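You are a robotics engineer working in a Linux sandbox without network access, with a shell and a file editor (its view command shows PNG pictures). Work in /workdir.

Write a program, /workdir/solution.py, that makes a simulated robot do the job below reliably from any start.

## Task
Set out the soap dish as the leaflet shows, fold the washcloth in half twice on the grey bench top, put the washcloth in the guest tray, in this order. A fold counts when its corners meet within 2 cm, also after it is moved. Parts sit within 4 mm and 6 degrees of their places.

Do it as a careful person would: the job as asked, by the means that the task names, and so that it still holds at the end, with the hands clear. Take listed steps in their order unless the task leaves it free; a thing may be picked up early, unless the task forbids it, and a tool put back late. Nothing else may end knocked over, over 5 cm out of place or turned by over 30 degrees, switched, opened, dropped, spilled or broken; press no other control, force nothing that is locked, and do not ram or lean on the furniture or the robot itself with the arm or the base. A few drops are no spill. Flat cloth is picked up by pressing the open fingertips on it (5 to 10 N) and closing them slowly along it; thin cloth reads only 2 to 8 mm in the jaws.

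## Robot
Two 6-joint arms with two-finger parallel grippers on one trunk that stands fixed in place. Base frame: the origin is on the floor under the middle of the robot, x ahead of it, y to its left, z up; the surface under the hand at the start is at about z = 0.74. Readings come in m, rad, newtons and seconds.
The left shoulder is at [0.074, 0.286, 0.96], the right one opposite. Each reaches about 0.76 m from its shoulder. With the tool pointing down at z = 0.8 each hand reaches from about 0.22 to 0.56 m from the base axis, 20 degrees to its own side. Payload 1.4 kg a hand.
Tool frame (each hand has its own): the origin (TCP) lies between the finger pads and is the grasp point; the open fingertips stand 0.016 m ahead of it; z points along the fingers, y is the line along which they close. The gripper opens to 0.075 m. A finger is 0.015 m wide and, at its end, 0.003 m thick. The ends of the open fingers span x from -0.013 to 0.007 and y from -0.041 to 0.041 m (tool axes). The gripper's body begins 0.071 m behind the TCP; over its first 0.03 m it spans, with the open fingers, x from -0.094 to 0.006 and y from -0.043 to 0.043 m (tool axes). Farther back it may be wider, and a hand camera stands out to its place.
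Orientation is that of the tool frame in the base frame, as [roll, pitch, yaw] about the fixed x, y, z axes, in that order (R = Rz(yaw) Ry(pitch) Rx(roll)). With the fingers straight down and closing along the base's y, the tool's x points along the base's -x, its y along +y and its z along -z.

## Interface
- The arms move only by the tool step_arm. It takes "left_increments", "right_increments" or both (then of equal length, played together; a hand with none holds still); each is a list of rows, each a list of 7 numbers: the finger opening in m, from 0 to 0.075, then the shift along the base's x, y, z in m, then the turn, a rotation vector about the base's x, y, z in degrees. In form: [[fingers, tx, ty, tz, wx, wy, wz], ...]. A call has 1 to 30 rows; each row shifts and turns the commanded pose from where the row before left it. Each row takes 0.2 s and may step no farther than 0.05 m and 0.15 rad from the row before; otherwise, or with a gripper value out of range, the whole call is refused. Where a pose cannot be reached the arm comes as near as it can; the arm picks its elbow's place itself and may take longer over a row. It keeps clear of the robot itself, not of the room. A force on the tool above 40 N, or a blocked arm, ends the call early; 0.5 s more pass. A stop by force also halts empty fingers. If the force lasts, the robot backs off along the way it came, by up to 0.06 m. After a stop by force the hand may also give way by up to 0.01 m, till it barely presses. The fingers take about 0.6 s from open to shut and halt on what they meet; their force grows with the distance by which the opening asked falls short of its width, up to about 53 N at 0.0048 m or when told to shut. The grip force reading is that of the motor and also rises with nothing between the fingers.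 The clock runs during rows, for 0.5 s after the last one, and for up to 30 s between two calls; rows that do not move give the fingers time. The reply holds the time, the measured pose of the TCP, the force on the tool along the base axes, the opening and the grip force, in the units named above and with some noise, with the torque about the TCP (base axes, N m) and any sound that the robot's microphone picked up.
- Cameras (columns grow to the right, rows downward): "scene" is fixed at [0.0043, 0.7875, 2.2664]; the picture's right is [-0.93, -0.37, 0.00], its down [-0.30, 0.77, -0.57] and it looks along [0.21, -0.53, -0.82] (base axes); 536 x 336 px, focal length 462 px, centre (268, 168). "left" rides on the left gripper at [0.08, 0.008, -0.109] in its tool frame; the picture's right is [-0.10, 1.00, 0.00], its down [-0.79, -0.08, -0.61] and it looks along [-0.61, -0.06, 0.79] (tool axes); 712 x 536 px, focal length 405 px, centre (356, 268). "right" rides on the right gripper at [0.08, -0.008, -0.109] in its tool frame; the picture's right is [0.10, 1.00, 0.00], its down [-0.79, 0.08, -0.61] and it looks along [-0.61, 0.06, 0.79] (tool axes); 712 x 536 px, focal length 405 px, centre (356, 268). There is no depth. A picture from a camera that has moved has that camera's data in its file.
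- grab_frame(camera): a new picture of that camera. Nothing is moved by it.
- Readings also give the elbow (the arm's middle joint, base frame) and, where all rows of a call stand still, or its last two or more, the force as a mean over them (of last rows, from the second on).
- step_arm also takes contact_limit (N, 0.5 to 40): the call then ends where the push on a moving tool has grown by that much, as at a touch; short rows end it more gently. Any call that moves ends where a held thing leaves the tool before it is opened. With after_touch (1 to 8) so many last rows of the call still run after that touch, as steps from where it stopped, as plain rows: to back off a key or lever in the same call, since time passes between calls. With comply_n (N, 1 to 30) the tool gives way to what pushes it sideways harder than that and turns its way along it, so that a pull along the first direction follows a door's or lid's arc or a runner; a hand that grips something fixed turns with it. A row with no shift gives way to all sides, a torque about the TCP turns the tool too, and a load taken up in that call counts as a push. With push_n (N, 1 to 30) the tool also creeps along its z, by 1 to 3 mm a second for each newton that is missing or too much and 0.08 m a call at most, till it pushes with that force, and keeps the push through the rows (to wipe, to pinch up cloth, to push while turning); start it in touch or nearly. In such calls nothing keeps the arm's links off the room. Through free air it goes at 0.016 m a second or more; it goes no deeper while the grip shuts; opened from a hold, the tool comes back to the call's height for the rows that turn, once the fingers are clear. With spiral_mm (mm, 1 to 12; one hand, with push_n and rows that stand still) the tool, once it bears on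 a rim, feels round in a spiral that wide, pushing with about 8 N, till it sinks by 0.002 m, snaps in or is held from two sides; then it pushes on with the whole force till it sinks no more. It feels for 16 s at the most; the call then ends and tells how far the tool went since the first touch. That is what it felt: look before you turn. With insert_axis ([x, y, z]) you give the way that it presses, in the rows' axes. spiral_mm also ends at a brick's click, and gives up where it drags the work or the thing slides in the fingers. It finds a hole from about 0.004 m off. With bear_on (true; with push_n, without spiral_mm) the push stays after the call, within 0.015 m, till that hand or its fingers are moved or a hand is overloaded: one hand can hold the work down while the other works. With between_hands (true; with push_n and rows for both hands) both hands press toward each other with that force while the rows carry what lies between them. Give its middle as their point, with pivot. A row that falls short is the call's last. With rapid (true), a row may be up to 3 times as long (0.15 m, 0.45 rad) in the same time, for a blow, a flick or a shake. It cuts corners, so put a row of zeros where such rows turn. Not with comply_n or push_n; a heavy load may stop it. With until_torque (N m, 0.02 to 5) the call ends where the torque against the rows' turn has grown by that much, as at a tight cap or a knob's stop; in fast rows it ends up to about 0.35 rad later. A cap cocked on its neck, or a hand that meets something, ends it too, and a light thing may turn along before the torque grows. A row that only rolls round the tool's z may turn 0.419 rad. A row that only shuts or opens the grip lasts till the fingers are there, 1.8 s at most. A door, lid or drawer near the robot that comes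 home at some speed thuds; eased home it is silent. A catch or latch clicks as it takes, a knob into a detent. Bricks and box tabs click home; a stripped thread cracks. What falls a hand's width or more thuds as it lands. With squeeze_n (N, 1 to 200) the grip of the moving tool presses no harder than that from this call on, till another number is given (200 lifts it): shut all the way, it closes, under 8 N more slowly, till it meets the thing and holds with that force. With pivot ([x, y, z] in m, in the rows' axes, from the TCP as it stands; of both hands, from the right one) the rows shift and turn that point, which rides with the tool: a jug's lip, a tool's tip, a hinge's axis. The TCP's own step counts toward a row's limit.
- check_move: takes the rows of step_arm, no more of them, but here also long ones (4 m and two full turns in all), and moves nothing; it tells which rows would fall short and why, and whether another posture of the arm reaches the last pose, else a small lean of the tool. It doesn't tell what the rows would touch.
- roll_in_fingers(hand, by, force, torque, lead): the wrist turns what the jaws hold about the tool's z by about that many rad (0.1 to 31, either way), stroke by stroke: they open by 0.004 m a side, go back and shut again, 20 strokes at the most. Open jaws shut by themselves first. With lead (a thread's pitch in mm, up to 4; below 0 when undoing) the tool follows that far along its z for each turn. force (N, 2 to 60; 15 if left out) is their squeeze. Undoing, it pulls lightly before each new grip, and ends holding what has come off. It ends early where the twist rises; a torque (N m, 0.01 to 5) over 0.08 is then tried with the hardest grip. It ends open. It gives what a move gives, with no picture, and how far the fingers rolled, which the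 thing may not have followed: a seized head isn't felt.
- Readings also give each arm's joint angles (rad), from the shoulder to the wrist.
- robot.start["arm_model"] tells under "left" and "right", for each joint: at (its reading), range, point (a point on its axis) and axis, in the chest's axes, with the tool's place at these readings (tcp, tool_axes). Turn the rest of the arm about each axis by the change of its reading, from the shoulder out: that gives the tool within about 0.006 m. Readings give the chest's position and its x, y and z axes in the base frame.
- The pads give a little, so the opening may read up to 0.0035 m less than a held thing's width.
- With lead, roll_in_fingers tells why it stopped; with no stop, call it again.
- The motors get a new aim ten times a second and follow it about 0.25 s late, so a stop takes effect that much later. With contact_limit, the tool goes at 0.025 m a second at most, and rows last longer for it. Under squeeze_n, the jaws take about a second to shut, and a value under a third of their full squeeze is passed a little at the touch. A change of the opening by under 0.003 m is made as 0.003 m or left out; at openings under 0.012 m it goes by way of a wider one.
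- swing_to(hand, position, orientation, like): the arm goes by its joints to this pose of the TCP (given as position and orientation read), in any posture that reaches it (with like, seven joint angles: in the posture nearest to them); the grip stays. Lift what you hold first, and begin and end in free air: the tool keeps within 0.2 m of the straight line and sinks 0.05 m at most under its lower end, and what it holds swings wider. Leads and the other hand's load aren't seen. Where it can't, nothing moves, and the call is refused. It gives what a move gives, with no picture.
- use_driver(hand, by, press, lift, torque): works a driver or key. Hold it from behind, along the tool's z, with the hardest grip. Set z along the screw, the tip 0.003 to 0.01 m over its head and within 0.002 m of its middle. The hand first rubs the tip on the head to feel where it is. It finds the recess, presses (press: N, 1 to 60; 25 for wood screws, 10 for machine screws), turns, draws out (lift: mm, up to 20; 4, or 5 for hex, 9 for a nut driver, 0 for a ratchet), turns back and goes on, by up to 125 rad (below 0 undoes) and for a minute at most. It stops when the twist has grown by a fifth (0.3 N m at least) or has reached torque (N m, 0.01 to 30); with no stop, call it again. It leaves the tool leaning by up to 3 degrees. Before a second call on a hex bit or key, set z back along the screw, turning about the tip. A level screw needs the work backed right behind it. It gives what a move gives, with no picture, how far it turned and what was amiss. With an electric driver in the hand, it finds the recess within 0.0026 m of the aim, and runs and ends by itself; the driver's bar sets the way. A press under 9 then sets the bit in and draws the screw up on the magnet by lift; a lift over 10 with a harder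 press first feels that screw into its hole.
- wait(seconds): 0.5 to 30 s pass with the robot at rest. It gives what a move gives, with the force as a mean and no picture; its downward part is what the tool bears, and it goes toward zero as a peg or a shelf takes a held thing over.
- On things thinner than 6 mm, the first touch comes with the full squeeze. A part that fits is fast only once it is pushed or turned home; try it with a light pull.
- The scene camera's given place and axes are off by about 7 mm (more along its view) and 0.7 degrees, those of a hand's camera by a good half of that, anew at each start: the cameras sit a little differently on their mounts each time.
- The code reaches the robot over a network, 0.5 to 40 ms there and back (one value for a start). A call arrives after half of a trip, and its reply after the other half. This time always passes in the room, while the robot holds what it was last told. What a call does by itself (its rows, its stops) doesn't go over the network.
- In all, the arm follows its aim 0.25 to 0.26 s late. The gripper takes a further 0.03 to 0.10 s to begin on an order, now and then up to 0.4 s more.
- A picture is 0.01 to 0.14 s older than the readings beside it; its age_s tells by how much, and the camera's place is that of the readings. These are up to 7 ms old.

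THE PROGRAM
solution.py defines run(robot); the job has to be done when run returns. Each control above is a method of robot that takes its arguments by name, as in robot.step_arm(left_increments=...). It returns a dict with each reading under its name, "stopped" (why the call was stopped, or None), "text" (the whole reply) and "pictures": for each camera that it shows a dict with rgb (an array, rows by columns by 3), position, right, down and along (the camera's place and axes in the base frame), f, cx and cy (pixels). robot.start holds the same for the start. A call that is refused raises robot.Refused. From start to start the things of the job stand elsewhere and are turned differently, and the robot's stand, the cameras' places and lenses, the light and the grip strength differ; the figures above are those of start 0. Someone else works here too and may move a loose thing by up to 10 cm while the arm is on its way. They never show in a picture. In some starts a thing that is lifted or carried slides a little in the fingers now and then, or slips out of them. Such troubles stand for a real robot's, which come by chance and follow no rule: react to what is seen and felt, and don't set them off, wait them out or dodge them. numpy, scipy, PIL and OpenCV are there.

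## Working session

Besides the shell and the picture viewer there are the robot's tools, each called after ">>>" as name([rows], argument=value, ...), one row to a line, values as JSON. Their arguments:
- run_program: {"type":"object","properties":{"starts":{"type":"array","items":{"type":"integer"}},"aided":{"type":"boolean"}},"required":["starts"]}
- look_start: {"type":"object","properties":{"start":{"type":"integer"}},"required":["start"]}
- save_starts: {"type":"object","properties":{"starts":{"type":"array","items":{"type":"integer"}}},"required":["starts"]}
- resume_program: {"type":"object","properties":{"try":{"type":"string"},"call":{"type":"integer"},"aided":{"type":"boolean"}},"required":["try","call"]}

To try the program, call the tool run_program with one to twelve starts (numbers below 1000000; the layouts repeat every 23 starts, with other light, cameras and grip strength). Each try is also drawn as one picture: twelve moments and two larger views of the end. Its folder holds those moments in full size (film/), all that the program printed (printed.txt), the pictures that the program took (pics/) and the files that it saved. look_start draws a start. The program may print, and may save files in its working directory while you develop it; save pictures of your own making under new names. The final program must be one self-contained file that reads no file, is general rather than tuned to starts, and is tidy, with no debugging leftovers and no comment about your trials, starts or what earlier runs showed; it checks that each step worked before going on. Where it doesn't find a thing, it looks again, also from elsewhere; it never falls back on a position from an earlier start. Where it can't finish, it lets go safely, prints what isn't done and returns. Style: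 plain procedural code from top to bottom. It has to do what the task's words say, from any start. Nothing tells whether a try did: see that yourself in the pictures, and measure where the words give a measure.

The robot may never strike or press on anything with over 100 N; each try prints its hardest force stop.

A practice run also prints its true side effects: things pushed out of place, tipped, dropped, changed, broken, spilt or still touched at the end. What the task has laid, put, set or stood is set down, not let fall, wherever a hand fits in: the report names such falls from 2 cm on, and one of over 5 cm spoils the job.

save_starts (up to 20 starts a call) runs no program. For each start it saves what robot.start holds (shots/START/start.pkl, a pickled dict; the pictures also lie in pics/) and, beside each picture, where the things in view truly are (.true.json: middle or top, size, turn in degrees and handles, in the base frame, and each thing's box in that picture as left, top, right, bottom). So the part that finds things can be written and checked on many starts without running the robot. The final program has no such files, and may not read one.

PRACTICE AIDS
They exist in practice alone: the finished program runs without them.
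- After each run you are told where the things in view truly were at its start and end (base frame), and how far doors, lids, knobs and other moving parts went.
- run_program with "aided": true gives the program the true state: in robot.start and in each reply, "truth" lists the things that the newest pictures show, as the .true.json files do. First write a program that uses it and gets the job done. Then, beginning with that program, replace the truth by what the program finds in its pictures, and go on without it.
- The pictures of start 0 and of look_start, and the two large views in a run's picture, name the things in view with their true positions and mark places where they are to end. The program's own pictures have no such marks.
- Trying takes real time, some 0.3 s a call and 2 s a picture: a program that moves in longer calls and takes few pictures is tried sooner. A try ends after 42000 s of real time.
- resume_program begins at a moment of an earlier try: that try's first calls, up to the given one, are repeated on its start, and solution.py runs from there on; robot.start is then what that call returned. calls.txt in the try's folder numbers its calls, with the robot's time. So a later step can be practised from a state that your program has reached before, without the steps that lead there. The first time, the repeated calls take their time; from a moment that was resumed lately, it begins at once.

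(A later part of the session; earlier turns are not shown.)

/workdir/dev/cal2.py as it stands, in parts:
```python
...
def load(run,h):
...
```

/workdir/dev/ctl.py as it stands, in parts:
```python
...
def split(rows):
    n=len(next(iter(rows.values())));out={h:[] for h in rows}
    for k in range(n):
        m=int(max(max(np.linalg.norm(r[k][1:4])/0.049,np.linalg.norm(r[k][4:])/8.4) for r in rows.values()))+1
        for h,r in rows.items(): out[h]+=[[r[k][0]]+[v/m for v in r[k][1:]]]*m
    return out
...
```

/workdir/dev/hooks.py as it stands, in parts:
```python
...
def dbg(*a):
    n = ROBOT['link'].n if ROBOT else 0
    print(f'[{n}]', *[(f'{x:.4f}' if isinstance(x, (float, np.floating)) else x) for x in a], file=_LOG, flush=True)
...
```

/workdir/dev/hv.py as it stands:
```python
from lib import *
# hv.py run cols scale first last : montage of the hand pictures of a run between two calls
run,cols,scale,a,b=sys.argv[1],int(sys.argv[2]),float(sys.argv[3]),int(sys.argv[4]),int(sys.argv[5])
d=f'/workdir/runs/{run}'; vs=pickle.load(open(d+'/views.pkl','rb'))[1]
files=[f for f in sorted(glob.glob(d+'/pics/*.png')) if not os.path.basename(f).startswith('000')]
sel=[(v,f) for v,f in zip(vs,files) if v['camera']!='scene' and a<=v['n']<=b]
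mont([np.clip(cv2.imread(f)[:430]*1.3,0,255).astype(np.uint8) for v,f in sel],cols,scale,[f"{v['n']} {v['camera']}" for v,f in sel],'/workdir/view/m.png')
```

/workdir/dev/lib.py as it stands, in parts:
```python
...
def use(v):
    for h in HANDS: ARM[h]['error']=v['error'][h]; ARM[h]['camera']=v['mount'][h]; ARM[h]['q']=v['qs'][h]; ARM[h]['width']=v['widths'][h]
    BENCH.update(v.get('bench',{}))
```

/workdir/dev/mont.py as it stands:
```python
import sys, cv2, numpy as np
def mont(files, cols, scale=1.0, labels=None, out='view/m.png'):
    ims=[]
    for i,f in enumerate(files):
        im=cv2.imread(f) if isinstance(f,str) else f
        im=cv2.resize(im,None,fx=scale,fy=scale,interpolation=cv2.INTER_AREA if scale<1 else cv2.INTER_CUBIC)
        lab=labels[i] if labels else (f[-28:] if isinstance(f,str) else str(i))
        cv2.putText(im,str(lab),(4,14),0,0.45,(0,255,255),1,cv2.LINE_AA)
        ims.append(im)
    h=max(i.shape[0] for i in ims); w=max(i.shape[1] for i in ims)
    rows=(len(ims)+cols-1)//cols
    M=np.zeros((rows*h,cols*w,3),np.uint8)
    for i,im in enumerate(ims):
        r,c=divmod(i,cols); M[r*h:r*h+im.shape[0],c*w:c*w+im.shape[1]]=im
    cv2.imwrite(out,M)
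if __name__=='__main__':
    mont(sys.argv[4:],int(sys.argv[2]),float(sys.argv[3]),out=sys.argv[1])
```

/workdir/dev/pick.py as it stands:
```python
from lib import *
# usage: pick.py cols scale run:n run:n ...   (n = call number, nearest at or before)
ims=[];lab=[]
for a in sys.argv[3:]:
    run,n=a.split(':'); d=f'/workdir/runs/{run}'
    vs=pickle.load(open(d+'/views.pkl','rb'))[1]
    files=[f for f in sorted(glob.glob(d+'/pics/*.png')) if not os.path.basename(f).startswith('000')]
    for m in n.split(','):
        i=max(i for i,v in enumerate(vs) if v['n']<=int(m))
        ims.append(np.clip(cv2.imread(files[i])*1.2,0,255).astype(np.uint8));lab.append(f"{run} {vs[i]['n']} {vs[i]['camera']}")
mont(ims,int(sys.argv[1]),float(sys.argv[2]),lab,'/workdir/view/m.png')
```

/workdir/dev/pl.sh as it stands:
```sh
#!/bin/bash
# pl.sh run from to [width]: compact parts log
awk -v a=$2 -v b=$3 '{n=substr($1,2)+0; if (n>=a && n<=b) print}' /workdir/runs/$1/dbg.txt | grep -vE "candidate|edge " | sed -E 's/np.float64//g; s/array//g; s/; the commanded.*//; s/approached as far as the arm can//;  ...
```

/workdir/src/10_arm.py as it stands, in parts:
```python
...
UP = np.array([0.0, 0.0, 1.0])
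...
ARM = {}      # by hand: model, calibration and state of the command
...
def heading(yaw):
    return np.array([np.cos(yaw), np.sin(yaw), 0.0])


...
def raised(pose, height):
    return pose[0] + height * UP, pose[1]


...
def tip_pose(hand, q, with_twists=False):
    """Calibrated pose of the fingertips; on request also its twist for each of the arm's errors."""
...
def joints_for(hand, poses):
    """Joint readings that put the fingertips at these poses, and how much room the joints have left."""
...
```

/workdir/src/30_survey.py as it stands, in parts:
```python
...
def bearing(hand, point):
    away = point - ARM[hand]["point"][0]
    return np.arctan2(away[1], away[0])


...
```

View /workdir/view/m.png

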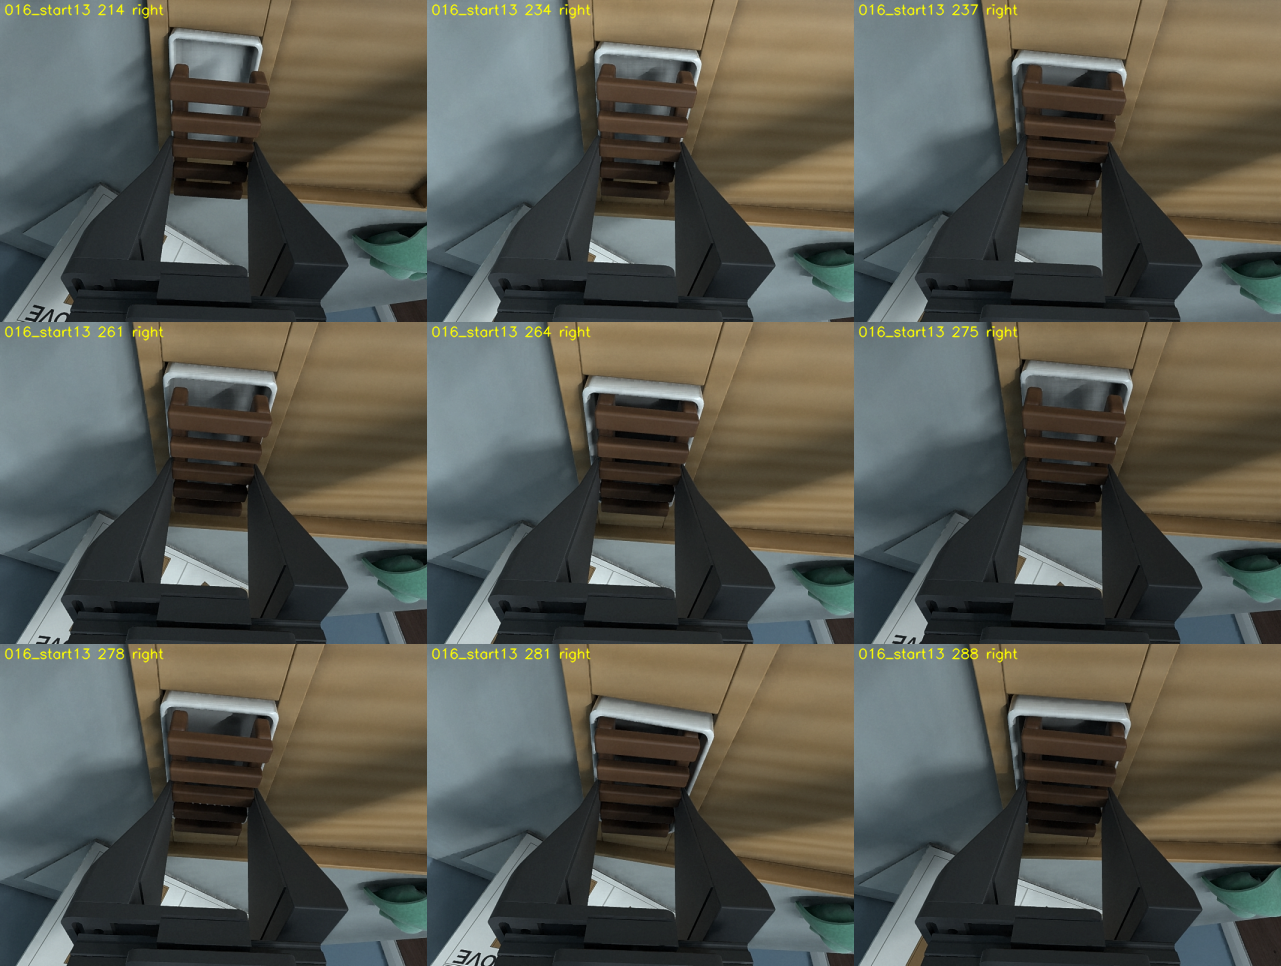

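```bash
cd /workdir && for s in 0 1 2 4 6 8 13 14 15 17 20 22; do echo "== $s"; python3 - <<EOF
import re
L=open('runs/016_start$s/dbg.txt').read().split('\n')
prev=None;state=None
for l in L:
    m=re.match(r'\[(\d+)\] off (\w+) \[(.*?)\] \[(.*?)\]',l)
    if m:
        f=lambda s:' '.join(f'{float(x):.1f}' for x in s.split())
        cur=f"[{f(m[3])} | {f(m[4])}]"
        if state: print(m[1],m[2],state,prev,'->',cur); state=None
        prev=cur
    elif 'lowered' in l: state='low'
    elif 'spiral' in l: state='SPIRAL'
    elif ' seated ' in l: print('   ',re.sub(r'(\.\d\d)\d+',r'\1',re.sub(' +',' ',l)))
    elif 'CHECKPOINT parts' in l: break
EOF
done 2>&1 | cut -c1-110 | awk '/==/{n=0} {n++; if(n<24) print}'
```

```text
== 0
158 dish low [2.0 3.4 11.1 | 0.8 -0.2 -0.0] -> [1.1 2.5 9.6 | 0.6 0.1 0.2]
161 dish SPIRAL [1.1 2.5 9.6 | 0.6 0.1 0.2] -> [0.8 1.2 10.5 | -1.9 0.3 2.4]
171 dish low [0.6 0.7 3.6 | 0.8 -1.0 -0.2] -> [0.4 0.7 3.6 | 0.8 -0.4 -0.2]
    [177] seated dish 0.91 74 [-0.34 -0.72 0.89] [ 0.17 -0.38 -0.09 ]
229 rest low [-3.0 -1.8 16.6 | -1.0 0.8 -0.2] -> [-1.6 1.0 5.9 | -0.6 0.5 -0.4]
251 rest low [-1.7 2.6 15.5 | 1.6 0.4 -0.3] -> [-1.2 2.7 11.1 | 2.0 -1.1 -0.3]
254 rest SPIRAL [-1.2 2.7 11.1 | 2.0 -1.1 -0.3] -> [-1.2 2.1 4.7 | 2.3 -1.1 0.6]
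266 rest low [0.1 -0.1 17.5 | -0.4 -1.1 0.2] -> [0.5 1.0 11.4 | -0.5 -1.0 0.1]
269 rest SPIRAL [0.5 1.0 11.4 | -0.5 -1.0 0.1] -> [-1.6 -0.2 7.5 | -2.5 1.0 0.2]
    [274] seated rest 0.26 89 [-2.73 -2.34 -0.01] [-0.00 -0.01 -0.35]
368 soap low [0.2 0.8 4.5 | -0.5 -0.9 -0.1] -> [0.1 -1.2 -1.3 | -0.5 -1.2 0.0]
    [374] seated soap 0.58 50 [-1.74 -2.92 0.11] [ 0.02 -0.01 -0.01]
    [377] seated soap 0.64 50 [-0.24 -2.87 0.06] [0.04 0.00 0.49 ]
== 1
150 dish low [0.6 -0.5 13.6 | 0.1 0.1 0.0] -> [0.8 0.3 8.5 | 0.5 -1.7 -0.5]
153 dish SPIRAL [0.8 0.3 8.5 | 0.5 -1.7 -0.5] -> [-2.4 0.2 3.7 | 0.9 -0.6 -0.0]
    [158] seated dish 0.84 94 [ 1.03 -0.20 3.05] [ 0.68 -0.67 0.14]
246 rest low [0.6 -0.1 17.9 | -0.3 -0.2 -0.3] -> [0.6 -0.7 3.7 | -0.3 -0.2 -0.4]
    [251] seated rest 0.37 129 [ 1.43 0.38 -0.06] [0.00 0.00 0.05]
310 soap low [0.3 -0.2 2.3 | 1.8 1.0 0.3] -> [0.3 0.8 1.1 | 2.5 0.7 0.1]
    [315] seated soap 0.50 50 [-1.68 -0.16 0.04 ] [ 0.00 -0.01 0.68 ]
== 2
127 dish low [-0.5 1.9 10.0 | -1.3 -0.0 0.0] -> [-0.3 1.9 10.0 | -1.5 -0.1 -0.0]
130 dish SPIRAL [-0.3 1.9 10.0 | -1.5 -0.1 -0.0] -> [0.7 -0.0 6.4 | -3.5 -3.2 -0.0]
169 dish low [-6.5 1.2 10.9 | -3.8 2.0 -0.3] -> [-6.4 1.2 10.7 | -3.8 2.1 -0.2]
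172 dish SPIRAL [-6.4 1.2 10.7 | -3.8 2.1 -0.2] -> [-5.8 1.4 11.0 | -4.3 2.0 -0.1]
189 dish low [0.4 -0.3 7.1 | -3.5 1.0 -0.2] -> [0.5 -0.3 6.9 | -3.4 0.8 -0.2]
192 dish SPIRAL [0.5 -0.3 6.9 | -3.4 0.8 -0.2] -> [0.9 -0.2 7.3 | -3.9 -0.3 -0.4]
202 dish low [0.9 -0.2 6.4 | -2.2 0.3 -0.3] -> [1.0 -0.1 6.3 | -2.2 0.3 -0.3]
205 dish SPIRAL [1.0 -0.1 6.3 | -2.2 0.3 -0.3] -> [0.7 -0.0 6.5 | -2.4 0.3 0.1]
    [210] seated dish 0.96 84 [-0.43 -0.97 1.06] [-0.09 0.02 0.00]
276 rest low [-4.8 -0.5 27.0 | 2.0 0.0 0.0] -> [-6.3 1.5 25.6 | 2.3 -0.3 0.2]
279 rest SPIRAL [-6.3 1.5 25.6 | 2.3 -0.3 0.2] -> [-9.0 5.8 17.5 | 3.1 1.5 -0.1]
295 rest low [0.1 -1.1 19.9 | -0.4 -0.2 -0.1] -> [0.6 -0.6 16.7 | 0.1 0.7 -0.2]
298 rest SPIRAL [0.6 -0.6 16.7 | 0.1 0.7 -0.2] -> [-3.8 0.3 12.0 | 4.8 6.9 1.7]
324 rest low [2.9 2.7 14.8 | 0.4 0.3 -0.9] -> [2.8 3.5 13.7 | 0.4 0.3 -0.9]
328 rest SPIRAL [2.8 3.5 13.7 | 0.4 0.3 -0.9] -> [2.4 1.0 14.9 | -2.2 0.2 -0.8]
350 rest low [-0.0 1.3 17.3 | 0.6 3.2 -0.1] -> [-0.1 2.4 15.4 | -0.1 3.4 0.2]
353 rest SPIRAL [-0.1 2.4 15.4 | -0.1 3.4 0.2] -> [2.5 2.6 17.6 | -1.1 2.9 -0.7]
609 soap low [-0.6 0.5 5.2 | 0.3 0.3 0.3] -> [-0.8 1.9 0.5 | 0.5 0.4 0.3]
619 soap low [0.6 -0.7 3.1 | -0.2 -1.0 0.2] -> [0.5 -0.2 0.2 | -0.2 0.3 -0.1]
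    [625] seated soap 0.16 50 [ 3.37 -7.81 -0.06] [ 0.02 0.05 -3.73]
    [629] seated soap 0.34 50 [ 5.57 -4.81 -0.05 ] [-0.00 0.00 0.06]
    [632] seated soap 0.46 50 [ 1.47 -7.79 -0.01] [ 0.02 -0.00 0.04]
== 4
133 dish low [-0.3 -0.8 12.0 | 0.2 -0.2 -0.0] -> [0.3 0.6 9.1 | 0.5 -0.1 -0.4]
136 dish SPIRAL [0.3 0.6 9.1 | 0.5 -0.1 -0.4] -> [0.1 -0.8 9.8 | -0.9 -1.3 -0.1]
158 dish low [0.6 -0.7 9.3 | -0.4 -0.3 -0.5] -> [-0.1 -0.7 9.4 | -0.6 -0.5 -0.4]
161 dish SPIRAL [-0.1 -0.7 9.4 | -0.6 -0.5 -0.4] -> [-1.6 -1.8 11.4 | -2.0 -0.3 0.3]
168 dish low [0.7 0.0 9.4 | -0.6 -0.4 0.2] -> [-0.5 -0.0 9.2 | -0.5 -0.4 -0.5]
171 dish SPIRAL [-0.5 -0.0 9.2 | -0.5 -0.4 -0.5] -> [1.1 0.4 8.8 | -1.1 -0.4 -0.9]
209 dish low [-1.7 5.5 10.5 | 1.1 0.3 0.0] -> [-0.9 7.4 8.6 | 1.4 0.2 -0.0]
212 dish SPIRAL [-0.9 7.4 8.6 | 1.4 0.2 -0.0] -> [0.1 9.1 6.5 | 5.1 -3.8 -0.5]
    [217] seated dish 0.86 60 [-0.18 8.81 7.24] [-1.04 -0.21 -1.37]
    [220] seated dish 0.83 66 [0.05 8.55 6.82] [-0.60 0.04 -1.43]
    [223] seated dish 0.61 81 [-0.47 9.52 5.31] [ 4.06 4.14 -2.64]
276 dish low [0.1 -0.7 12.1 | -0.2 0.1 -0.1] -> [-0.1 1.0 6.2 | 0.2 0.1 -0.0]
279 dish SPIRAL [-0.1 1.0 6.2 | 0.2 0.1 -0.0] -> [-0.9 0.8 6.4 | 0.8 0.1 -0.3]
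305 dish low [-0.1 2.1 11.6 | 0.4 0.1 -0.1] -> [-1.3 4.4 5.9 | 0.8 -0.0 0.0]
308 dish SPIRAL [-1.3 4.4 5.9 | 0.8 -0.0 0.0] -> [-2.0 4.3 6.6 | 0.6 -0.2 0.7]
331 dish low [0.7 -0.2 8.6 | 0.2 -0.3 -0.0] -> [-0.2 0.0 5.7 | 1.1 -0.2 -0.1]
334 dish SPIRAL [-0.2 0.0 5.7 | 1.1 -0.2 -0.1] -> [0.5 1.0 7.6 | 2.0 -0.4 -0.2]
356 dish low [1.3 -1.6 8.6 | -0.5 -0.4 -0.0] -> [1.5 -1.1 5.7 | -0.1 -0.1 -0.1]
359 dish SPIRAL [1.5 -1.1 5.7 | -0.1 -0.1 -0.1] -> [2.4 -0.0 6.5 | 1.6 -0.4 -0.3]
    [364] seated dish 0.70 92 [0.51 2.88 6.81] [ 3.46 0.03 -0.47]
    [367] seated dish 0.75 66 [0.52 1.92 8.08] [-1.12 0.63 -0.45]
410 dish low [-0.6 -0.4 12.1 | -0.2 -0.3 -0.0] -> [-0.1 0.4 10.8 | -0.3 -0.6 0.0]
== 6
155 dish low [0.0 -0.1 12.0 | 0.4 0.3 0.0] -> [0.0 -0.2 3.7 | 0.1 0.4 -0.3]
    [160] seated dish 0.91 74 [0.07 0.04 2.50] [ 0.11 -0.58 0.09 ]
== 8
142 dish low [-0.5 -0.4 12.3 | -0.4 -0.2 0.0] -> [-0.6 0.5 1.4 | -0.1 -0.0 -0.2]
    [147] seated dish 0.91 95 [0.14 0.67 2.32 ] [ 1.55 1.38 -0.24]
221 rest low [2.0 0.6 18.7 | 0.2 -0.7 0.1] -> [1.2 4.1 10.5 | 2.1 -0.0 0.1]
224 rest SPIRAL [1.2 4.1 10.5 | 2.1 -0.0 0.1] -> [-0.6 2.5 3.2 | -0.7 0.3 0.6]
233 rest low [-0.8 -0.5 19.8 | -0.4 0.3 -0.3] -> [-1.2 4.2 11.6 | 0.6 0.1 -0.2]
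236 rest SPIRAL [-1.2 4.2 11.6 | 0.6 0.1 -0.2] -> [0.3 4.4 10.3 | 1.0 -1.0 -2.1]
262 rest low [-0.3 0.4 13.0 | 0.1 0.1 0.0] -> [-1.0 2.5 6.0 | 1.2 1.4 0.0]
285 rest low [0.3 -0.6 18.0 | 0.3 -0.5 0.2] -> [-0.1 2.6 5.7 | 1.1 0.1 0.1]
    [290] seated rest 0.30 145 [-2.01 0.76 -0.03] [-0.01 -0.00 -1.00 ]
344 soap low [-0.8 1.0 2.6 | 0.2 0.3 0.1] -> [-0.3 3.0 -1.3 | 1.0 0.4 0.3]
358 soap low [0.1 -0.4 3.1 | -0.3 -0.2 0.1] -> [0.4 2.8 -2.0 | 0.7 -0.3 0.4]
366 soap low [0.3 0.1 3.9 | 0.0 -0.3 0.0] -> [0.2 4.3 -1.6 | 0.8 0.0 -0.2]
389 soap low [-0.2 -1.1 6.2 | -0.5 -0.3 0.2] -> [-0.2 3.7 -1.9 | 0.3 0.0 0.7]
    [394] seated soap 0.66 50 [-1.83 4.57 0.19] [ 0.03 -0.03 -0.01 ]
    [397] seated soap 0.61 44 [-1.90 3.95 0.00] [-0.02 -0.01 -0.24]
    [400] seated soap 0.50 50 [-1.78 4.62 0.04] [0.01 0.00 0.19]
433 soap low [0.4 0.1 5.3 | 0.2 1.2 -0.6] -> [1.8 2.1 0.2 | 0.6 0.4 -0.6]
439 soap low [-0.4 -0.4 4.1 | -0.7 0.7 0.3] -> [0.5 0.3 -0.6 | -0.6 0.1 0.1]
    [444] seated soap 0.50 50 [-0.76 -0.13 0.11 ] [ 0.06 -0.00 1.17]
== 13
119 dish low [-0.3 -0.5 12.4 | 0.1 -0.4 -0.1] -> [-0.1 -0.5 8.2 | 0.0 1.2 -0.2]
122 dish SPIRAL [-0.1 -0.5 8.2 | 0.0 1.2 -0.2] -> [-2.2 -0.1 4.9 | -0.7 -3.4 1.3]
160 dish low [-5.6 -0.0 3.9 | 0.4 0.8 0.0] -> [-4.0 0.0 3.8 | 0.8 0.3 -0.0]
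    [166] seated dish 0.95 68 [ 0.44 -1.18 1.60] [-0.16 0.04 -0.08]
237 rest low [0.1 -0.4 19.9 | -0.2 -0.6 0.3] -> [0.0 2.7 7.1 | -0.4 -0.6 0.5]
264 rest low [0.1 0.4 17.7 | -0.7 -0.7 -0.1] -> [-0.6 1.9 4.8 | -0.3 -1.0 -0.2]
278 rest low [-0.1 -0.8 20.0 | 0.3 0.1 0.0] -> [-0.6 0.9 9.8 | -0.2 3.3 -0.1]
281 rest SPIRAL [-0.6 0.9 9.8 | -0.2 3.3 -0.1] -> [-2.3 -1.8 3.6 | -5.3 -0.2 0.3]
319 rest low [-3.0 14.6 9.3 | 3.1 0.2 0.2] -> [-5.0 15.5 3.1 | 3.5 0.9 0.4]
    [324] seated rest 0.08 101 [-3.12 -4.24 -0.05] [-0.00 -0.06 -0.49]
    [327] seated rest 0.06 116 [ 3.25 2.88 -0.00] [-0.01 0.03 -1.65]
    [330] seated rest 0.08 122 [-0.97 -2.12 -0.02] [ 0.03 -0.01 0.51]
370 rest low [-0.4 -0.1 17.3 | -0.0 -0.1 -0.1] -> [-1.2 0.4 2.5 | -0.0 -0.1 -0.3]
    [375] seated rest 0.16 110 [-2.83 5.00 0.04] [-0.02 -0.00 0.71]
416 soap low [0.3 -0.4 5.6 | -0.2 0.2 0.1] -> [-0.1 -0.8 5.0 | -0.2 0.3 0.4]
438 soap low [0.4 -0.9 5.0 | -0.2 0.7 -0.0] -> [0.5 -1.6 4.4 | -0.4 0.4 0.1]
460 soap low [-0.3 -2.0 6.6 | -0.3 0.4 -0.0] -> [-0.7 -2.3 4.9 | -0.4 0.8 0.0]
482 soap low [-0.1 -2.1 4.8 | -0.7 -0.0 -0.2] -> [-0.1 -2.4 4.6 | -0.7 0.1 -0.3]
    [487] seated soap 0.48 50 [ 5.72 -8.78 -0.03 ] [ 0.01 -0.00 -0.22]
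    [490] seated soap 0.44 50 [ 7.32 -8.05 -0.03] [-0.00 0.02 0.28]
    [493] seated soap 0.32 50 [ 6.63 -8.75 -0.06] [0.02 0.02 0.31]
532 soap low [-0.1 0.3 11.6 | -0.2 0.3 -0.1] -> [0.2 0.4 11.1 | -0.5 0.3 -0.0]
== 14
144 dish low [0.2 0.4 13.1 | -0.6 0.2 -0.2] -> [-0.5 -0.8 3.4 | -0.8 0.1 0.0]
    [149] seated dish 0.85 74 [0.06 0.87 2.19 ] [ 0.61 0.77 -0.06 ]
209 rest low [-0.5 -0.2 19.6 | -0.4 -0.1 -0.3] -> [0.2 1.4 2.8 | -0.3 -0.1 -0.4]
    [214] seated rest 0.33 122 [ 1.04 1.23 -0.13 ] [-0.01 -0.05 0.02]
272 soap low [0.3 -0.5 5.1 | -0.1 -0.3 -0.0] -> [-0.4 -2.2 -0.2 | -0.7 0.3 -0.5]
279 soap low [0.1 -0.1 3.8 | -0.6 -0.3 0.2] -> [0.3 -1.4 -1.3 | -1.3 -0.5 0.4]
    [284] seated soap 0.50 50 [1.16 1.20 0.23 ] [0.01 0.03 0.62]
== 15
134 dish low [-0.3 1.1 11.3 | 0.4 0.0 -0.3] -> [-0.7 -0.6 1.6 | 0.3 0.1 -0.3]
    [139] seated dish 0.87 95 [0.30 0.47 2.12] [ 0.63 -0.66 -0.17]
225 rest low [-0.8 0.6 17.3 | 0.2 1.3 -0.1] -> [-0.4 -1.2 5.7 | 0.0 1.3 0.1]
    [230] seated rest 0.37 164 [ 1.67 -0.31 0.11] [-0.12 0.02 0.04]
301 soap low [0.6 0.1 11.3 | 0.4 1.3 -0.1] -> [0.3 0.7 8.2 | 1.1 5.2 0.1]
323 soap low [-0.5 1.7 9.0 | -0.1 3.2 0.4] -> [-0.2 1.9 8.2 | 0.1 3.3 0.8]
345 soap low [1.3 2.5 8.0 | 0.0 -0.2 0.3] -> [0.6 1.9 8.1 | 0.1 4.2 -1.2]
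367 soap low [1.2 2.3 9.1 | 0.4 4.0 0.1] -> [1.6 2.7 8.9 | 0.6 4.0 0.1]
    [372] seated soap 0.66 50 [-4.81 5.42 0.11] [ 0.01 0.01 -1.41 ]
    [375] seated soap 0.54 50 [-4.76 4.43 0.16] [ 0.00 -0.03 -2.15 ]
    [378] seated soap 0.62 50 [-4.34 5.34 0.03] [ 0.07 -0.04 -1.75]
420 soap low [0.1 0.4 6.4 | 0.3 0.9 -0.2] -> [-1.3 -1.1 0.2 | -0.1 1.9 -0.1]
    [425] seated soap 0.50 50 [-0.20 1.31 0.04] [ 0.02 -0.00 0.42]
== 17
158 dish low [-2.6 -0.1 12.1 | -1.4 -2.9 0.1] -> [-2.5 -0.4 7.4 | -1.7 2.4 -0.2]
161 dish SPIRAL [-2.5 -0.4 7.4 | -1.7 2.4 -0.2] -> [-2.5 -0.5 6.1 | -1.8 5.3 0.3]
184 dish low [4.2 -1.1 7.0 | 0.1 3.4 0.0] -> [1.8 0.6 1.3 | -0.0 3.7 -0.2]
    [190] seated dish 0.94 74 [-0.84 -1.43 2.07] [-0.15 0.20 0.07]
286 rest low [-0.1 -0.5 21.9 | -0.6 0.3 -0.1] -> [-1.2 3.2 10.8 | 0.8 1.9 -0.2]
290 rest SPIRAL [-1.2 3.2 10.8 | 0.8 1.9 -0.2] -> [-3.0 -1.7 5.7 | -1.5 3.2 -0.3]
315 rest low [-0.1 2.1 10.6 | -0.6 0.4 0.1] -> [0.6 2.5 -1.3 | -0.0 1.0 0.4]
348 rest low [0.6 -5.0 22.8 | -0.8 1.9 -0.0] -> [-0.9 -2.3 7.1 | -0.3 4.0 -0.4]
373 rest low [-0.3 0.3 16.5 | 0.1 0.2 0.2] -> [-0.5 0.2 4.4 | 0.8 1.6 0.3]
    [379] seated rest 0.47 116 [ 0.78 -3.00 -0.24] [-0.01 0.06 0.48]
457 soap low [-0.0 1.5 10.5 | -1.0 -0.7 0.0] -> [-0.5 5.7 0.5 | -0.4 0.3 -0.4]
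476 soap low [-0.3 0.0 3.4 | -1.9 -0.1 -0.2] -> [-0.1 -0.7 0.4 | -1.9 -0.2 -0.1]
    [481] seated soap 0.84 50 [-1.08 -0.89 0.19] [ 0.04 -0.00 -0.41]
== 20
118 dish low [-0.5 0.7 13.2 | 0.3 0.1 0.1] -> [-0.7 0.8 9.3 | 0.4 -0.2 0.0]
121 dish SPIRAL [-0.7 0.8 9.3 | 0.4 -0.2 0.0] -> [-4.8 -1.4 7.2 | 3.8 0.1 0.6]
156 dish low [-6.7 -1.1 7.9 | -0.9 2.4 -0.1] -> [-6.5 -0.1 7.8 | -0.3 2.9 1.1]
159 dish SPIRAL [-6.5 -0.1 7.8 | -0.3 2.9 1.1] -> [-5.8 -0.6 7.7 | -2.2 -0.9 0.6]
197 dish low [-4.1 -3.7 9.2 | -0.6 1.6 -0.5] -> [4.4 -3.4 4.0 | -0.4 3.4 -1.3]
    [202] seated dish 0.95 95 [-0.87 0.79 2.23] [ 0.84 0.92 -0.09]
243 rest low [-0.3 0.5 18.9 | 0.4 0.1 -0.5] -> [-0.5 2.0 2.1 | 0.5 0.1 -0.6]
253 rest low [-0.3 0.6 17.2 | 0.2 0.2 0.0] -> [-0.6 2.4 2.3 | 0.4 0.2 -0.0]
262 rest low [0.0 -0.6 18.2 | -0.6 -0.1 0.3] -> [-0.4 2.1 2.2 | -0.1 -0.1 0.4]
272 rest low [-0.1 -0.4 18.0 | 0.1 -0.0 0.0] -> [-0.7 1.8 10.6 | 0.8 0.2 0.6]
275 rest SPIRAL [-0.7 1.8 10.6 | 0.8 0.2 0.6] -> [-2.8 2.5 1.5 | 2.7 -3.3 -0.1]
    [280] seated rest 0.43 141 [-1.61 0.11 -0.29] [ 0.02 0.00 -0.41]
360 soap low [0.1 -0.7 3.5 | -0.2 0.9 0.3] -> [0.5 1.1 0.2 | 0.1 -0.3 -0.0]
    [365] seated soap 0.50 50 [-1.01 1.10 0.00] [ 0.02 -0.00 0.32]
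== 22
185 dish low [0.2 -0.0 13.3 | 0.4 -0.3 0.0] -> [0.4 -1.3 9.9 | 0.1 -0.3 -0.1]
188 dish SPIRAL [0.4 -1.3 9.9 | 0.1 -0.3 -0.1] -> [0.2 -3.2 7.1 | -4.5 0.1 0.6]
210 dish low [0.5 -2.7 9.8 | -0.6 -0.6 0.2] -> [0.6 -2.7 9.6 | -0.6 -0.6 0.2]
213 dish SPIRAL [0.6 -2.7 9.6 | -0.6 -0.6 0.2] -> [0.3 -2.6 10.3 | 0.8 0.7 0.3]
235 dish low [0.4 -2.3 9.7 | -0.6 -0.5 0.0] -> [0.5 -2.3 9.7 | -0.5 -0.4 0.1]
238 dish SPIRAL [0.5 -2.3 9.7 | -0.5 -0.4 0.1] -> [0.1 -2.3 10.5 | 0.8 0.8 0.6]
260 dish low [0.5 -1.8 10.0 | -0.1 -0.7 0.1] -> [0.6 -1.8 9.8 | -0.1 -0.5 0.1]
263 dish SPIRAL [0.6 -1.8 9.8 | -0.1 -0.5 0.1] -> [-0.0 -1.8 10.6 | 0.6 0.3 0.7]
    [268] seated dish 0.92 68 [-0.91 1.09 2.31 ] [1.02 0.02 0.07 ]
349 rest low [-1.2 -0.2 15.6 | 0.2 -0.5 0.1] -> [-3.5 3.5 11.1 | 0.6 0.8 -0.2]
352 rest SPIRAL [-3.5 3.5 11.1 | 0.6 0.8 -0.2] -> [-5.2 2.9 11.6 | 0.8 1.4 -0.8]
376 rest low [2.3 -2.0 12.4 | -1.1 -1.1 -0.1] -> [2.3 -2.4 10.3 | -1.6 -0.3 -0.6]
379 rest SPIRAL [2.3 -2.4 10.3 | -1.6 -0.3 -0.6] -> [2.1 -2.8 11.4 | -1.1 0.5 -0.6]
401 rest low [-0.2 1.6 13.3 | -0.0 0.1 0.0] -> [-1.2 -0.2 10.6 | -0.1 0.6 0.0]
404 rest SPIRAL [-1.2 -0.2 10.6 | -0.1 0.6 0.0] -> [-2.9 0.5 12.3 | 1.0 3.3 0.5]
442 rest low [0.9 6.3 14.3 | 1.4 -0.2 0.1] -> [1.4 6.0 11.3 | 2.4 0.9 0.1]
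445 rest SPIRAL [1.4 6.0 11.3 | 2.4 0.9 0.1] -> [1.3 6.9 12.0 | 4.7 1.1 0.6]
    [450] seated rest 0.34 122 [-2.46 3.89 0.04] [ 0.00 0.00 -0.17]
512 soap low [-0.2 0.4 3.9 | 0.0 1.6 0.2] -> [-0.4 0.2 1.7 | -0.1 1.9 0.1]
    [517] seated soap 0.36 50 [-0.30 3.53 0.02 ] [0.01 0.00 0.49 ]
    [520] seated soap 0.36 44 [4.61 2.35 0.01] [-0.00 0.01 0.54]
    [524] seated soap 0.50 50 [ 0.80 3.93 -0.00] [0.02 0.01 0.24]
```

```bash
cd /workdir/dev && cat > t14.py <<'EOF'
from lib import *
import re
for s in (0,1,2,4,6,8,13,14,15,17,20,22):
    d=f'/workdir/runs/016_start{s}'
    arm,vs=pickle.load(open(d+'/views.pkl','rb')); ARM.clear(); ARM.update(arm)
    L=open(d+'/dbg.txt').read().split('\n'); prev=None; low=False
    for l in L:
        m=re.match(r'\[(\d+)\] off (\w+) \[(.*?)\] \[(.*?)\]',l)
        if 'lowered' in l: low=True
        if m:
            n=int(m[1]); o=np.array(m[3].split(),float); v=[v for v in vs if v['n']==n][0]
            if low:
                pn,po,pv=prev; use(v)
                a=tip_pose('right',pv['q']); b=tip_pose('right',v['q'])
                depth=po[2]/1000-(0.001 if m[2]=='rest' else -0.001)
                qd=joints_for('right',[raised(a,-depth)])[0][0]
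                rad=heading(bearing('right',a[0])); tan=np.cross(UP,rad); dd=(b[0]-a[0])*1000
                if -dd[2]>depth*1000-6 and depth>0.005: print(s,n,m[2],'want',((qd-pv['q'])*1000).round().astype(int),'err',((v['q']-qd)*1000).round().astype(int),f'rad {dd@rad:.1f} tan {dd@tan:.1f} dz {dd[2]:.1f}/{-depth*1000:.1f}','q',pv['q'].round(2)[1:5])
                low=False
            prev=(n,o,v)
EOF
python3 t14.py; head -c 600 ../runs/016_start13/calls.txt
```

```text
0 229 rest want [  0  22  22 -43   0   0] err [ -1 -12   5  17  -1   1] rad -3.2 tan -0.2 dz -11.1/-15.6 q [1.07 0.95 1.01 1.9 ]
0 368 soap want [  0   7  10 -16   0   0] err [  0 -10  21  -9   4   0] rad -2.2 tan -0.9 dz -5.9/-5.5 q [1.06 0.94 1.17 1.54]
1 246 rest want [  0  40  17 -57   0   0] err [ 0 -8  4  4  0  0] rad -1.0 tan 0.2 dz -14.9/-16.9 q [0.55 1.9  0.7  1.62]
2 609 soap want [  0  10   7 -17   0   0] err [ 0 -8  8  1 -3  4] rad -1.6 tan 0.5 dz -4.5/-6.2 q [0.95 1.23 0.91 1.34]
2 693 soap want [  0   6  12 -18   0   0] err [ 2 -7  6  3  7  0] rad -1.3 tan -0.3 dz -3.9/-6.0 q [1.01 0.99 1.04 1.44]
2 776 soap want [  0   5  15 -20   0   0] err [-1  1  3  6 -1 -4] rad -2.4 tan -0.3 dz -7.3/-6.3 q [1.06 0.88 1.11 1.42]
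4 585 dish want [  1  27  10 -37   0   0] err [  4 -14  -8  25   7   3] rad -0.3 tan 0.1 dz -4.1/-10.1 q [0.47 2.09 0.46 1.56]
4 824 dish want [  1  26  10 -35   0   0] err [  1 -20   1  16   1   0] rad -0.6 tan 0.3 dz -3.7/-9.7 q [0.48 2.07 0.49 1.47]
6 155 dish want [  0  20  15 -35   0   0] err [ 0 -5 -8 15  0  0] rad -0.2 tan 0.0 dz -8.6/-13.0 q [1.05 1.05 1.01 1.52]
8 142 dish want [  0  47  14 -62   0   0] err [  0 -11   1  12   0   3] rad -1.3 tan 0.1 dz -10.9/-13.3 q [0.25 2.41 0.52 1.27]
8 262 rest want [  0  42  14 -56   0   0] err [  4 -11  -9  38   8   6] rad -3.6 tan -1.0 dz -7.8/-12.0 q [0.23 2.42 0.5  1.5 ]
8 285 rest want [  0  59  21 -80   0   0] err [ -1 -17  -3  31   0   3] rad -3.7 tan -0.6 dz -12.7/-17.0 q [0.2  2.42 0.53 1.49]
8 389 soap want [  0  23   9 -32   0   0] err [2 1 7 5 0 2] rad -4.5 tan 1.4 dz -8.5/-7.2 q [0.26 2.34 0.74 1.05]
8 433 soap want [  1  20   9 -29   0   1] err [-3 -5  0 10 -3 -3] rad -1.5 tan 0.0 dz -5.0/-6.3 q [0.21 2.37 0.62 1.73]
8 439 soap want [  1  16   7 -23   0   1] err [-2 -1 -4 11 -4 -1] rad -0.9 tan 0.6 dz -4.1/-5.1 q [0.21 2.38 0.6  1.72]
13 237 rest want [  0  29  24 -54   0   0] err [  2 -25  24   0   1  -2] rad -3.3 tan 0.4 dz -13.1/-18.9 q [0.93 1.19 0.93 1.49]
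13 264 rest want [  0  28  20 -48   0   0] err [  0 -20  22  -8   2   3] rad -2.2 tan -0.2 dz -13.0/-16.7 q [0.86 1.33 0.8  1.37]
13 319 rest want [  0  14   9 -24   0   0] err [ -1   2 -11  19   3  -1] rad -1.4 tan -0.8 dz -6.7/-8.3 q [0.86 1.36 0.81 1.33]
13 370 rest want [  0  25  21 -47   0   0] err [-1 -5  3  2  0  2] rad -0.7 tan -0.3 dz -14.9/-16.3 q [0.9  1.23 0.93 1.48]
13 416 soap want [  0  11   9 -20   0   0] err [ 0 -9 -8 17  1 -1] rad 0.4 tan -0.2 dz -0.8/-6.6 q [0.8  1.4  0.78 1.23]
13 438 soap want [  0  10   8 -18   0   0] err [ -2 -10  -6  13  -2  -1] rad 0.5 tan -0.6 dz -0.4/-6.0 q [0.8  1.41 0.78 1.23]
13 460 soap want [  0  12  10 -23   0   0] err [ -1 -10  -7  16  -1  -2] rad 0.3 tan -0.2 dz -1.8/-7.6 q [0.8  1.41 0.77 1.21]
13 482 soap want [  0  10   8 -18   0   0] err [-1 -9 -8 15 -2  0] rad 0.4 tan -0.1 dz -0.3/-5.8 q [0.8  1.42 0.76 1.2 ]
14 144 dish want [  0  34  12 -47   0   0] err [ 0 -7 -6 20 -1 -1] rad -1.4 tan 0.0 dz -10.5/-14.1 q [0.6  1.88 0.67 1.67]
14 209 rest want [  0  42  20 -63   0   0] err [ 0 -8  5  5  1  0] rad -1.9 tan -0.1 dz -16.9/-18.6 q [0.55 1.88 0.71 1.68]
14 272 soap want [  0  15   7 -23   0   0] err [ 0 -1  3  1  0  0] rad -1.3 tan -0.5 dz -6.3/-6.1 q [0.46 2.03 0.59 2.19]
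15 134 dish want [  0  34  11 -45   0   0] err [ 0 -6  1 13  0  1] rad -2.2 tan -0.2 dz -10.7/-12.3 q [0.46 2.1  0.37 2.03]
15 225 rest want [  0  39  16 -55   0   0] err [  1 -13   1  13   4  -4] rad -1.6 tan -0.3 dz -12.4/-16.3 q [0.54 1.91 0.62 1.67]
15 420 soap want [  0  16   9 -25   0   0] err [0 0 3 3 0 0] rad -2.0 tan 0.2 dz -7.8/-7.4 q [0.52 1.88 0.67 1.68]
17 184 dish want [  0   8  15 -23   0   0] err [-1 -3 -3  6  3 -2] rad -0.0 tan -0.8 dz -5.7/-8.0 q [1.27 0.63 1.19 1.63]
17 315 rest want [  0   9  19 -29   0   0] err [  0  -4  18 -13   0  -2] rad -1.2 tan -0.2 dz -12.0/-9.6 q [1.18 0.74 1.16 1.64]
17 348 rest want [  0  16  56 -71   0   0] err [  3  -4 -14  27  13   5] rad -2.4 tan -0.8 dz -15.9/-21.8 q [1.22 0.62 1.23 1.64]
17 373 rest want [  0  13  36 -49   0   0] err [-1  0 -6  9 -1  1] rad -0.7 tan -0.3 dz -14.0/-15.5 q [1.19 0.68 1.2  1.57]
17 457 soap want [  0   8  31 -38   0   0] err [  0   5 -14  26   5  -1] rad -3.4 tan -1.1 dz -10.2/-11.5 q [1.17 0.7  1.21 1.51]
20 197 dish want [  0  30   4 -34   0   0] err [  0 -10  -1  21  25   0] rad -0.7 tan -4.6 dz -4.5/-10.2 q [0.58 2.05 0.83 2.22]
20 243 rest want [  0  50  19 -68   0   0] err [-3 -2 -1  6  0 -1] rad -0.7 tan -0.9 dz -17.2/-17.9 q [0.39 2.14 0.73 1.98]
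20 253 rest want [  0  46  17 -62   0   0] err [-1 -4  1  8  0 -2] rad -1.6 tan -0.4 dz -15.1/-16.2 q [0.39 2.15 0.71 1.98]
20 262 rest want [  0  48  18 -66   0   0] err [-1 -5  4  8  0 -6] rad -3.1 tan -0.8 dz -16.4/-17.2 q [0.39 2.15 0.71 1.98]
1 3.8 s step_arm
2 7.2 s step_arm
3 7.9 s step_arm
4 7.9 s grab_frame
5 11.5 s step_arm
6 12.2 s step_arm
7 12.2 s grab_frame
8 15.2 s step_arm
9 15.9 s step_arm
10 16.0 s grab_frame
11 20.4 s step_arm
12 24.9 s step_arm
13 25.7 s step_arm
14 25.7 s grab_frame
15 29.3 s step_arm
16 30.0 s step_arm
17 30.0 s grab_frame
18 33.0 s step_arm
19 33.7 s step_arm
20 33.7 s grab_frame
21 38.1 s step_arm
22 38.1 s grab_frame
23 43.0 s step_arm
24 43.8 s step_arm
25 43.8 s grab_frame
26 48.1 s step_arm
27 48.9 s step_arm
28 48.9 s grab_frame
29 51.5 s step_arm
30 52.2 s step_arm
31 52.2 s grab_frame
32 5
```

```bash
cd /workdir && dev/pl.sh 016_start4 110 137 150 | head -40; dev/pl.sh 016_start4 213 224 150; dev/pl.sh 016_start4 360 372 150; cd dev; python3 pick.py 3 0.6 016_start4:130,133,217,220,276,364,367,585,824
```

```text
[111] grip at [-4.7 -2.3 -7.9] 0.0096
[112] width 0.0576
[115] held dish (0.46, 59, ([-1.6571, 0.0569, -0.8]), ([-0.2657, -0.5 , -0.2]))
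[115] held dish (0.47, 59, ([-11.0282, -2.8085, 2.1]), ([0.6648, 0.1539, 1.1]))
[115] held dish (0.31, 59, ([4.7135, -0.4418, -0.4 ]), ([0.0607, 0.1385, 0.6]))
[115] held dish (0.33, 63, ([2.7071, 1.4 , 1.0]), ([-0.3574, -8.6461, -0.6]))
[115] held dish (0.21, 56, ([0.5 , -0.1 , 0.2]), ([0.0124, 2.8716, 0.1]))
[118] held dish (0.76, 62, ([-1.6063, 0.2737, -1.6 ]), ([-0.1475, -1.3395, -0.0]))
[118] tray in view (0.9, 133, ([-0.1633, 0.5 , 0.2]), ([-0.1 , -0.1301, -0.1]))
[118] off dish [-1.4 1.6 39.8 ] [0.6 -0.9 0.4]
[124] held dish (0.72, 61, ([-0.1906, -0.1859, 0.1]), ([0.0152, -0.1068, -0.2]))
[124] tray in view (0.78, 117, ([0.3715, -0.0268, 0.0]), ([0.0006, 0.0359, 0.0]))
[124] off dish [-0.3 -0.2 21.7] [0.0 -0.2 -0.1 ]
[130] held dish (0.85, 61, ([0.1756, 0.0547, -0.1]), ([0.1394, 0.0094, 0.0]))
[130] tray in view (0.8, 153, ([1.2245, 0.4763, -0.0]), ([0.0168, 0.0095, 0.0]))
[130] off dish [-0.3 -0.7 11.9] [0.1 -0.2 -0.0]
[131] lowered
[133] held dish (0.82, 61, ([-0.0 , -0.0178, 0.0]), ([0.2304, 0.0181, -0.0]))
[133] tray in view (0.72, 154, ([-0.2417, 0.1623, -1.2]), ([0.0467, -0.0527, 0.1]))
[133] off dish [0.2 0.5 9.1] [0.5 -0.1 -0.4]
[134] spiral None ['the right tool went since the first touch: [0.0012, 0.0003, 0.0]']
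[136] held dish (0.79, 61, ([0.0481, -0.0267, 0.2]), ([-0.3569, -0.8764, 0.1]))
[136] tray in view (0.72, 155, ([-0.4353, -0.0541, 0.4]), ([-0.0264, 0.0614, -0.1]))
[136] off dish [0.0 -0.7 9.7] [-0.8 -1.3 -0.0]
[217] tray in view (0.69, 203, ([-0.3304, 2.0994, -1.1]), ([0.2775, 0.3032, 0.3]))
[217] seated dish 0.8 60 [-0.1 8.8 7.2] [-1.0 -0.2 -1.3]
[220] tray in view (0.74, 276, ([-1.0613, 2.4208, -1.5]), ([0.4178, 0.2518, 0.4 ]))
[220] seated dish 0.8 66 [0.0 8.5 6.8] [-0.6 0.0 -1.4]
[223] tray in view (0.75, 216, ([-2.5118, 1.3115, -0.9]), ([0.1069, 0.4702, -0.1]))
[223] seated dish 0.6 81 [-0.4 9.5 5.3] [4.0 4.1 -2.6]
[223] plan dish [(0.2, 'right', 5, None)]
[364] tray in view (0.5, 221, ([-1.2506, -3.4 , -1.9]), ([0.2892, -0.2002, -0.2 ]))
[364] seated dish 0.7 92 [0.5 2.8 6.8] [3.4 0.0 -0.4]
[367] tray in view (0.52, 263, ([0.7789, -3.4 , -2.1]), ([0.3442, -0.0776, 0.2]))
[367] seated dish 0.7 66 [0.5 1.9 8.0] [-1.1 0.6 -0.4]
[370] tray in view (0.45, 228, ([-0.8093, -4.3811, -1.2 ]), ([0.0 , 0.5 , -0.4]))
[370] plan dish [(0.2, 'right', 5, None)]
```

View /workdir/view/m.png

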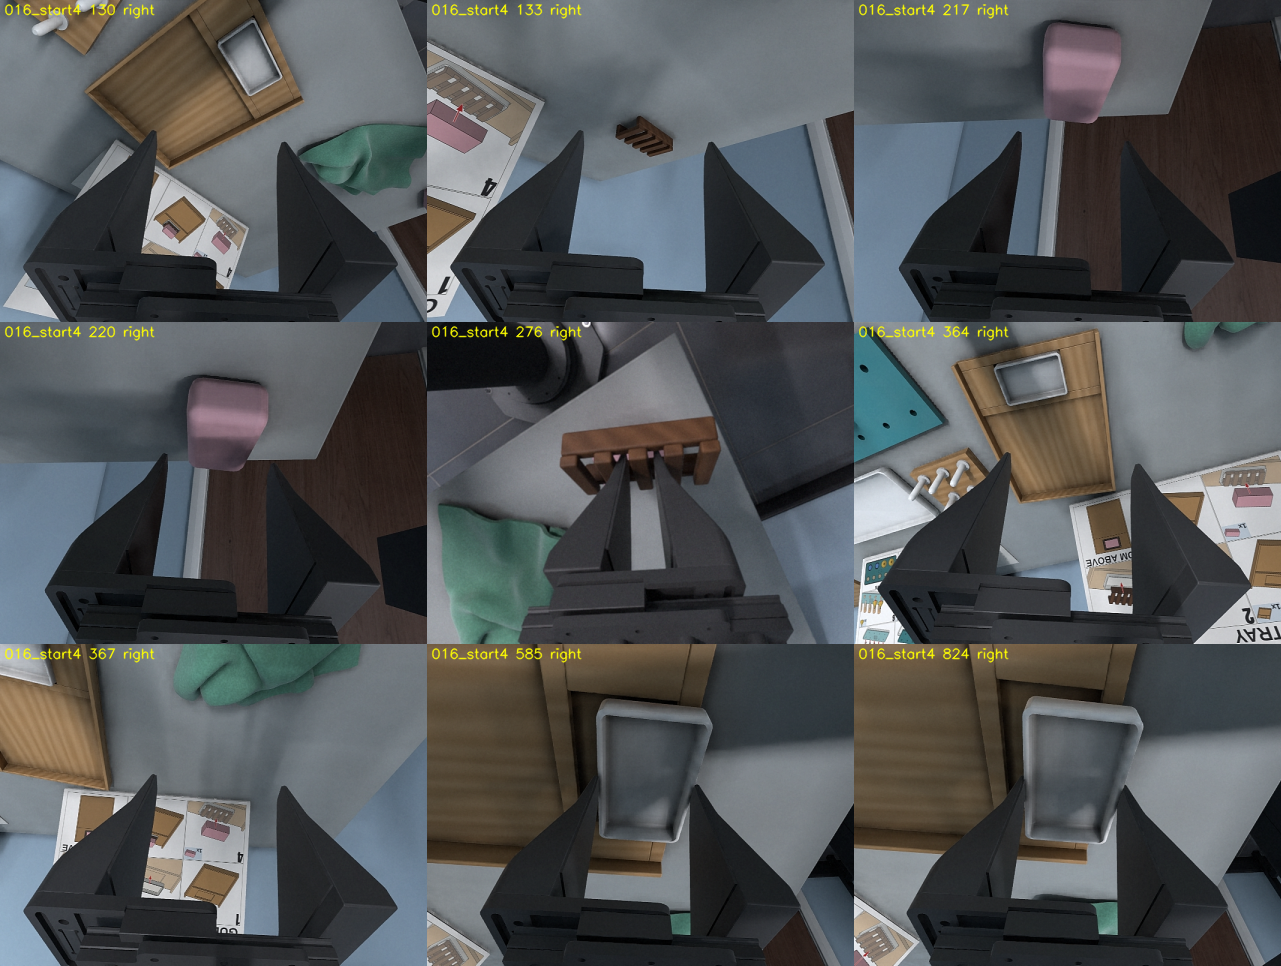

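```bash
cd /workdir && for s in 4 2 13 22; do ls runs/016_start$s/pics/*.png | wc -l; grep -c grab_frame runs/016_start$s/calls.txt; done; ls runs/016_start4/pics | head -12; ls runs/016_start4/pics | tail -5; cat runs/016_start4/pics/$(ls runs/016_start4/pics | grep json | sed -n 5p) | head -c 600
```

```text
308
305
291
288
197
194
167
164
000_left.json
000_left.png
000_right.json
000_right.png
000_scene.json
000_scene.png
005_left.json
005_left.png
009_left.json
009_left.png
012_left.json
012_left.png
991_left.png
995_right.json
995_right.png
998_right.json
998_right.png
{"position": [0.2981, 0.2936, 1.1176], "right": [0.1947, 0.9806, 0.0213], "down": [0.7203, -0.1577, 0.6755], "along": [0.6658, -0.1161, -0.7371], "f": 405.1, "cx": 356.0, "cy": 268.0, "age_s": 0.093}
```

```bash
cd /workdir/dev && sed -i "s|sorted(glob.glob(d+'/pics/\*.png'))|sorted(glob.glob(d+'/pics/*.png'),key=lambda f:int(os.path.basename(f).split('_')[0]))|" lib.py pick.py hv.py && python3 pick.py 3 0.6 016_start4:108,130,133,168,217,276,364,367,585
```

```text
(no output)
```

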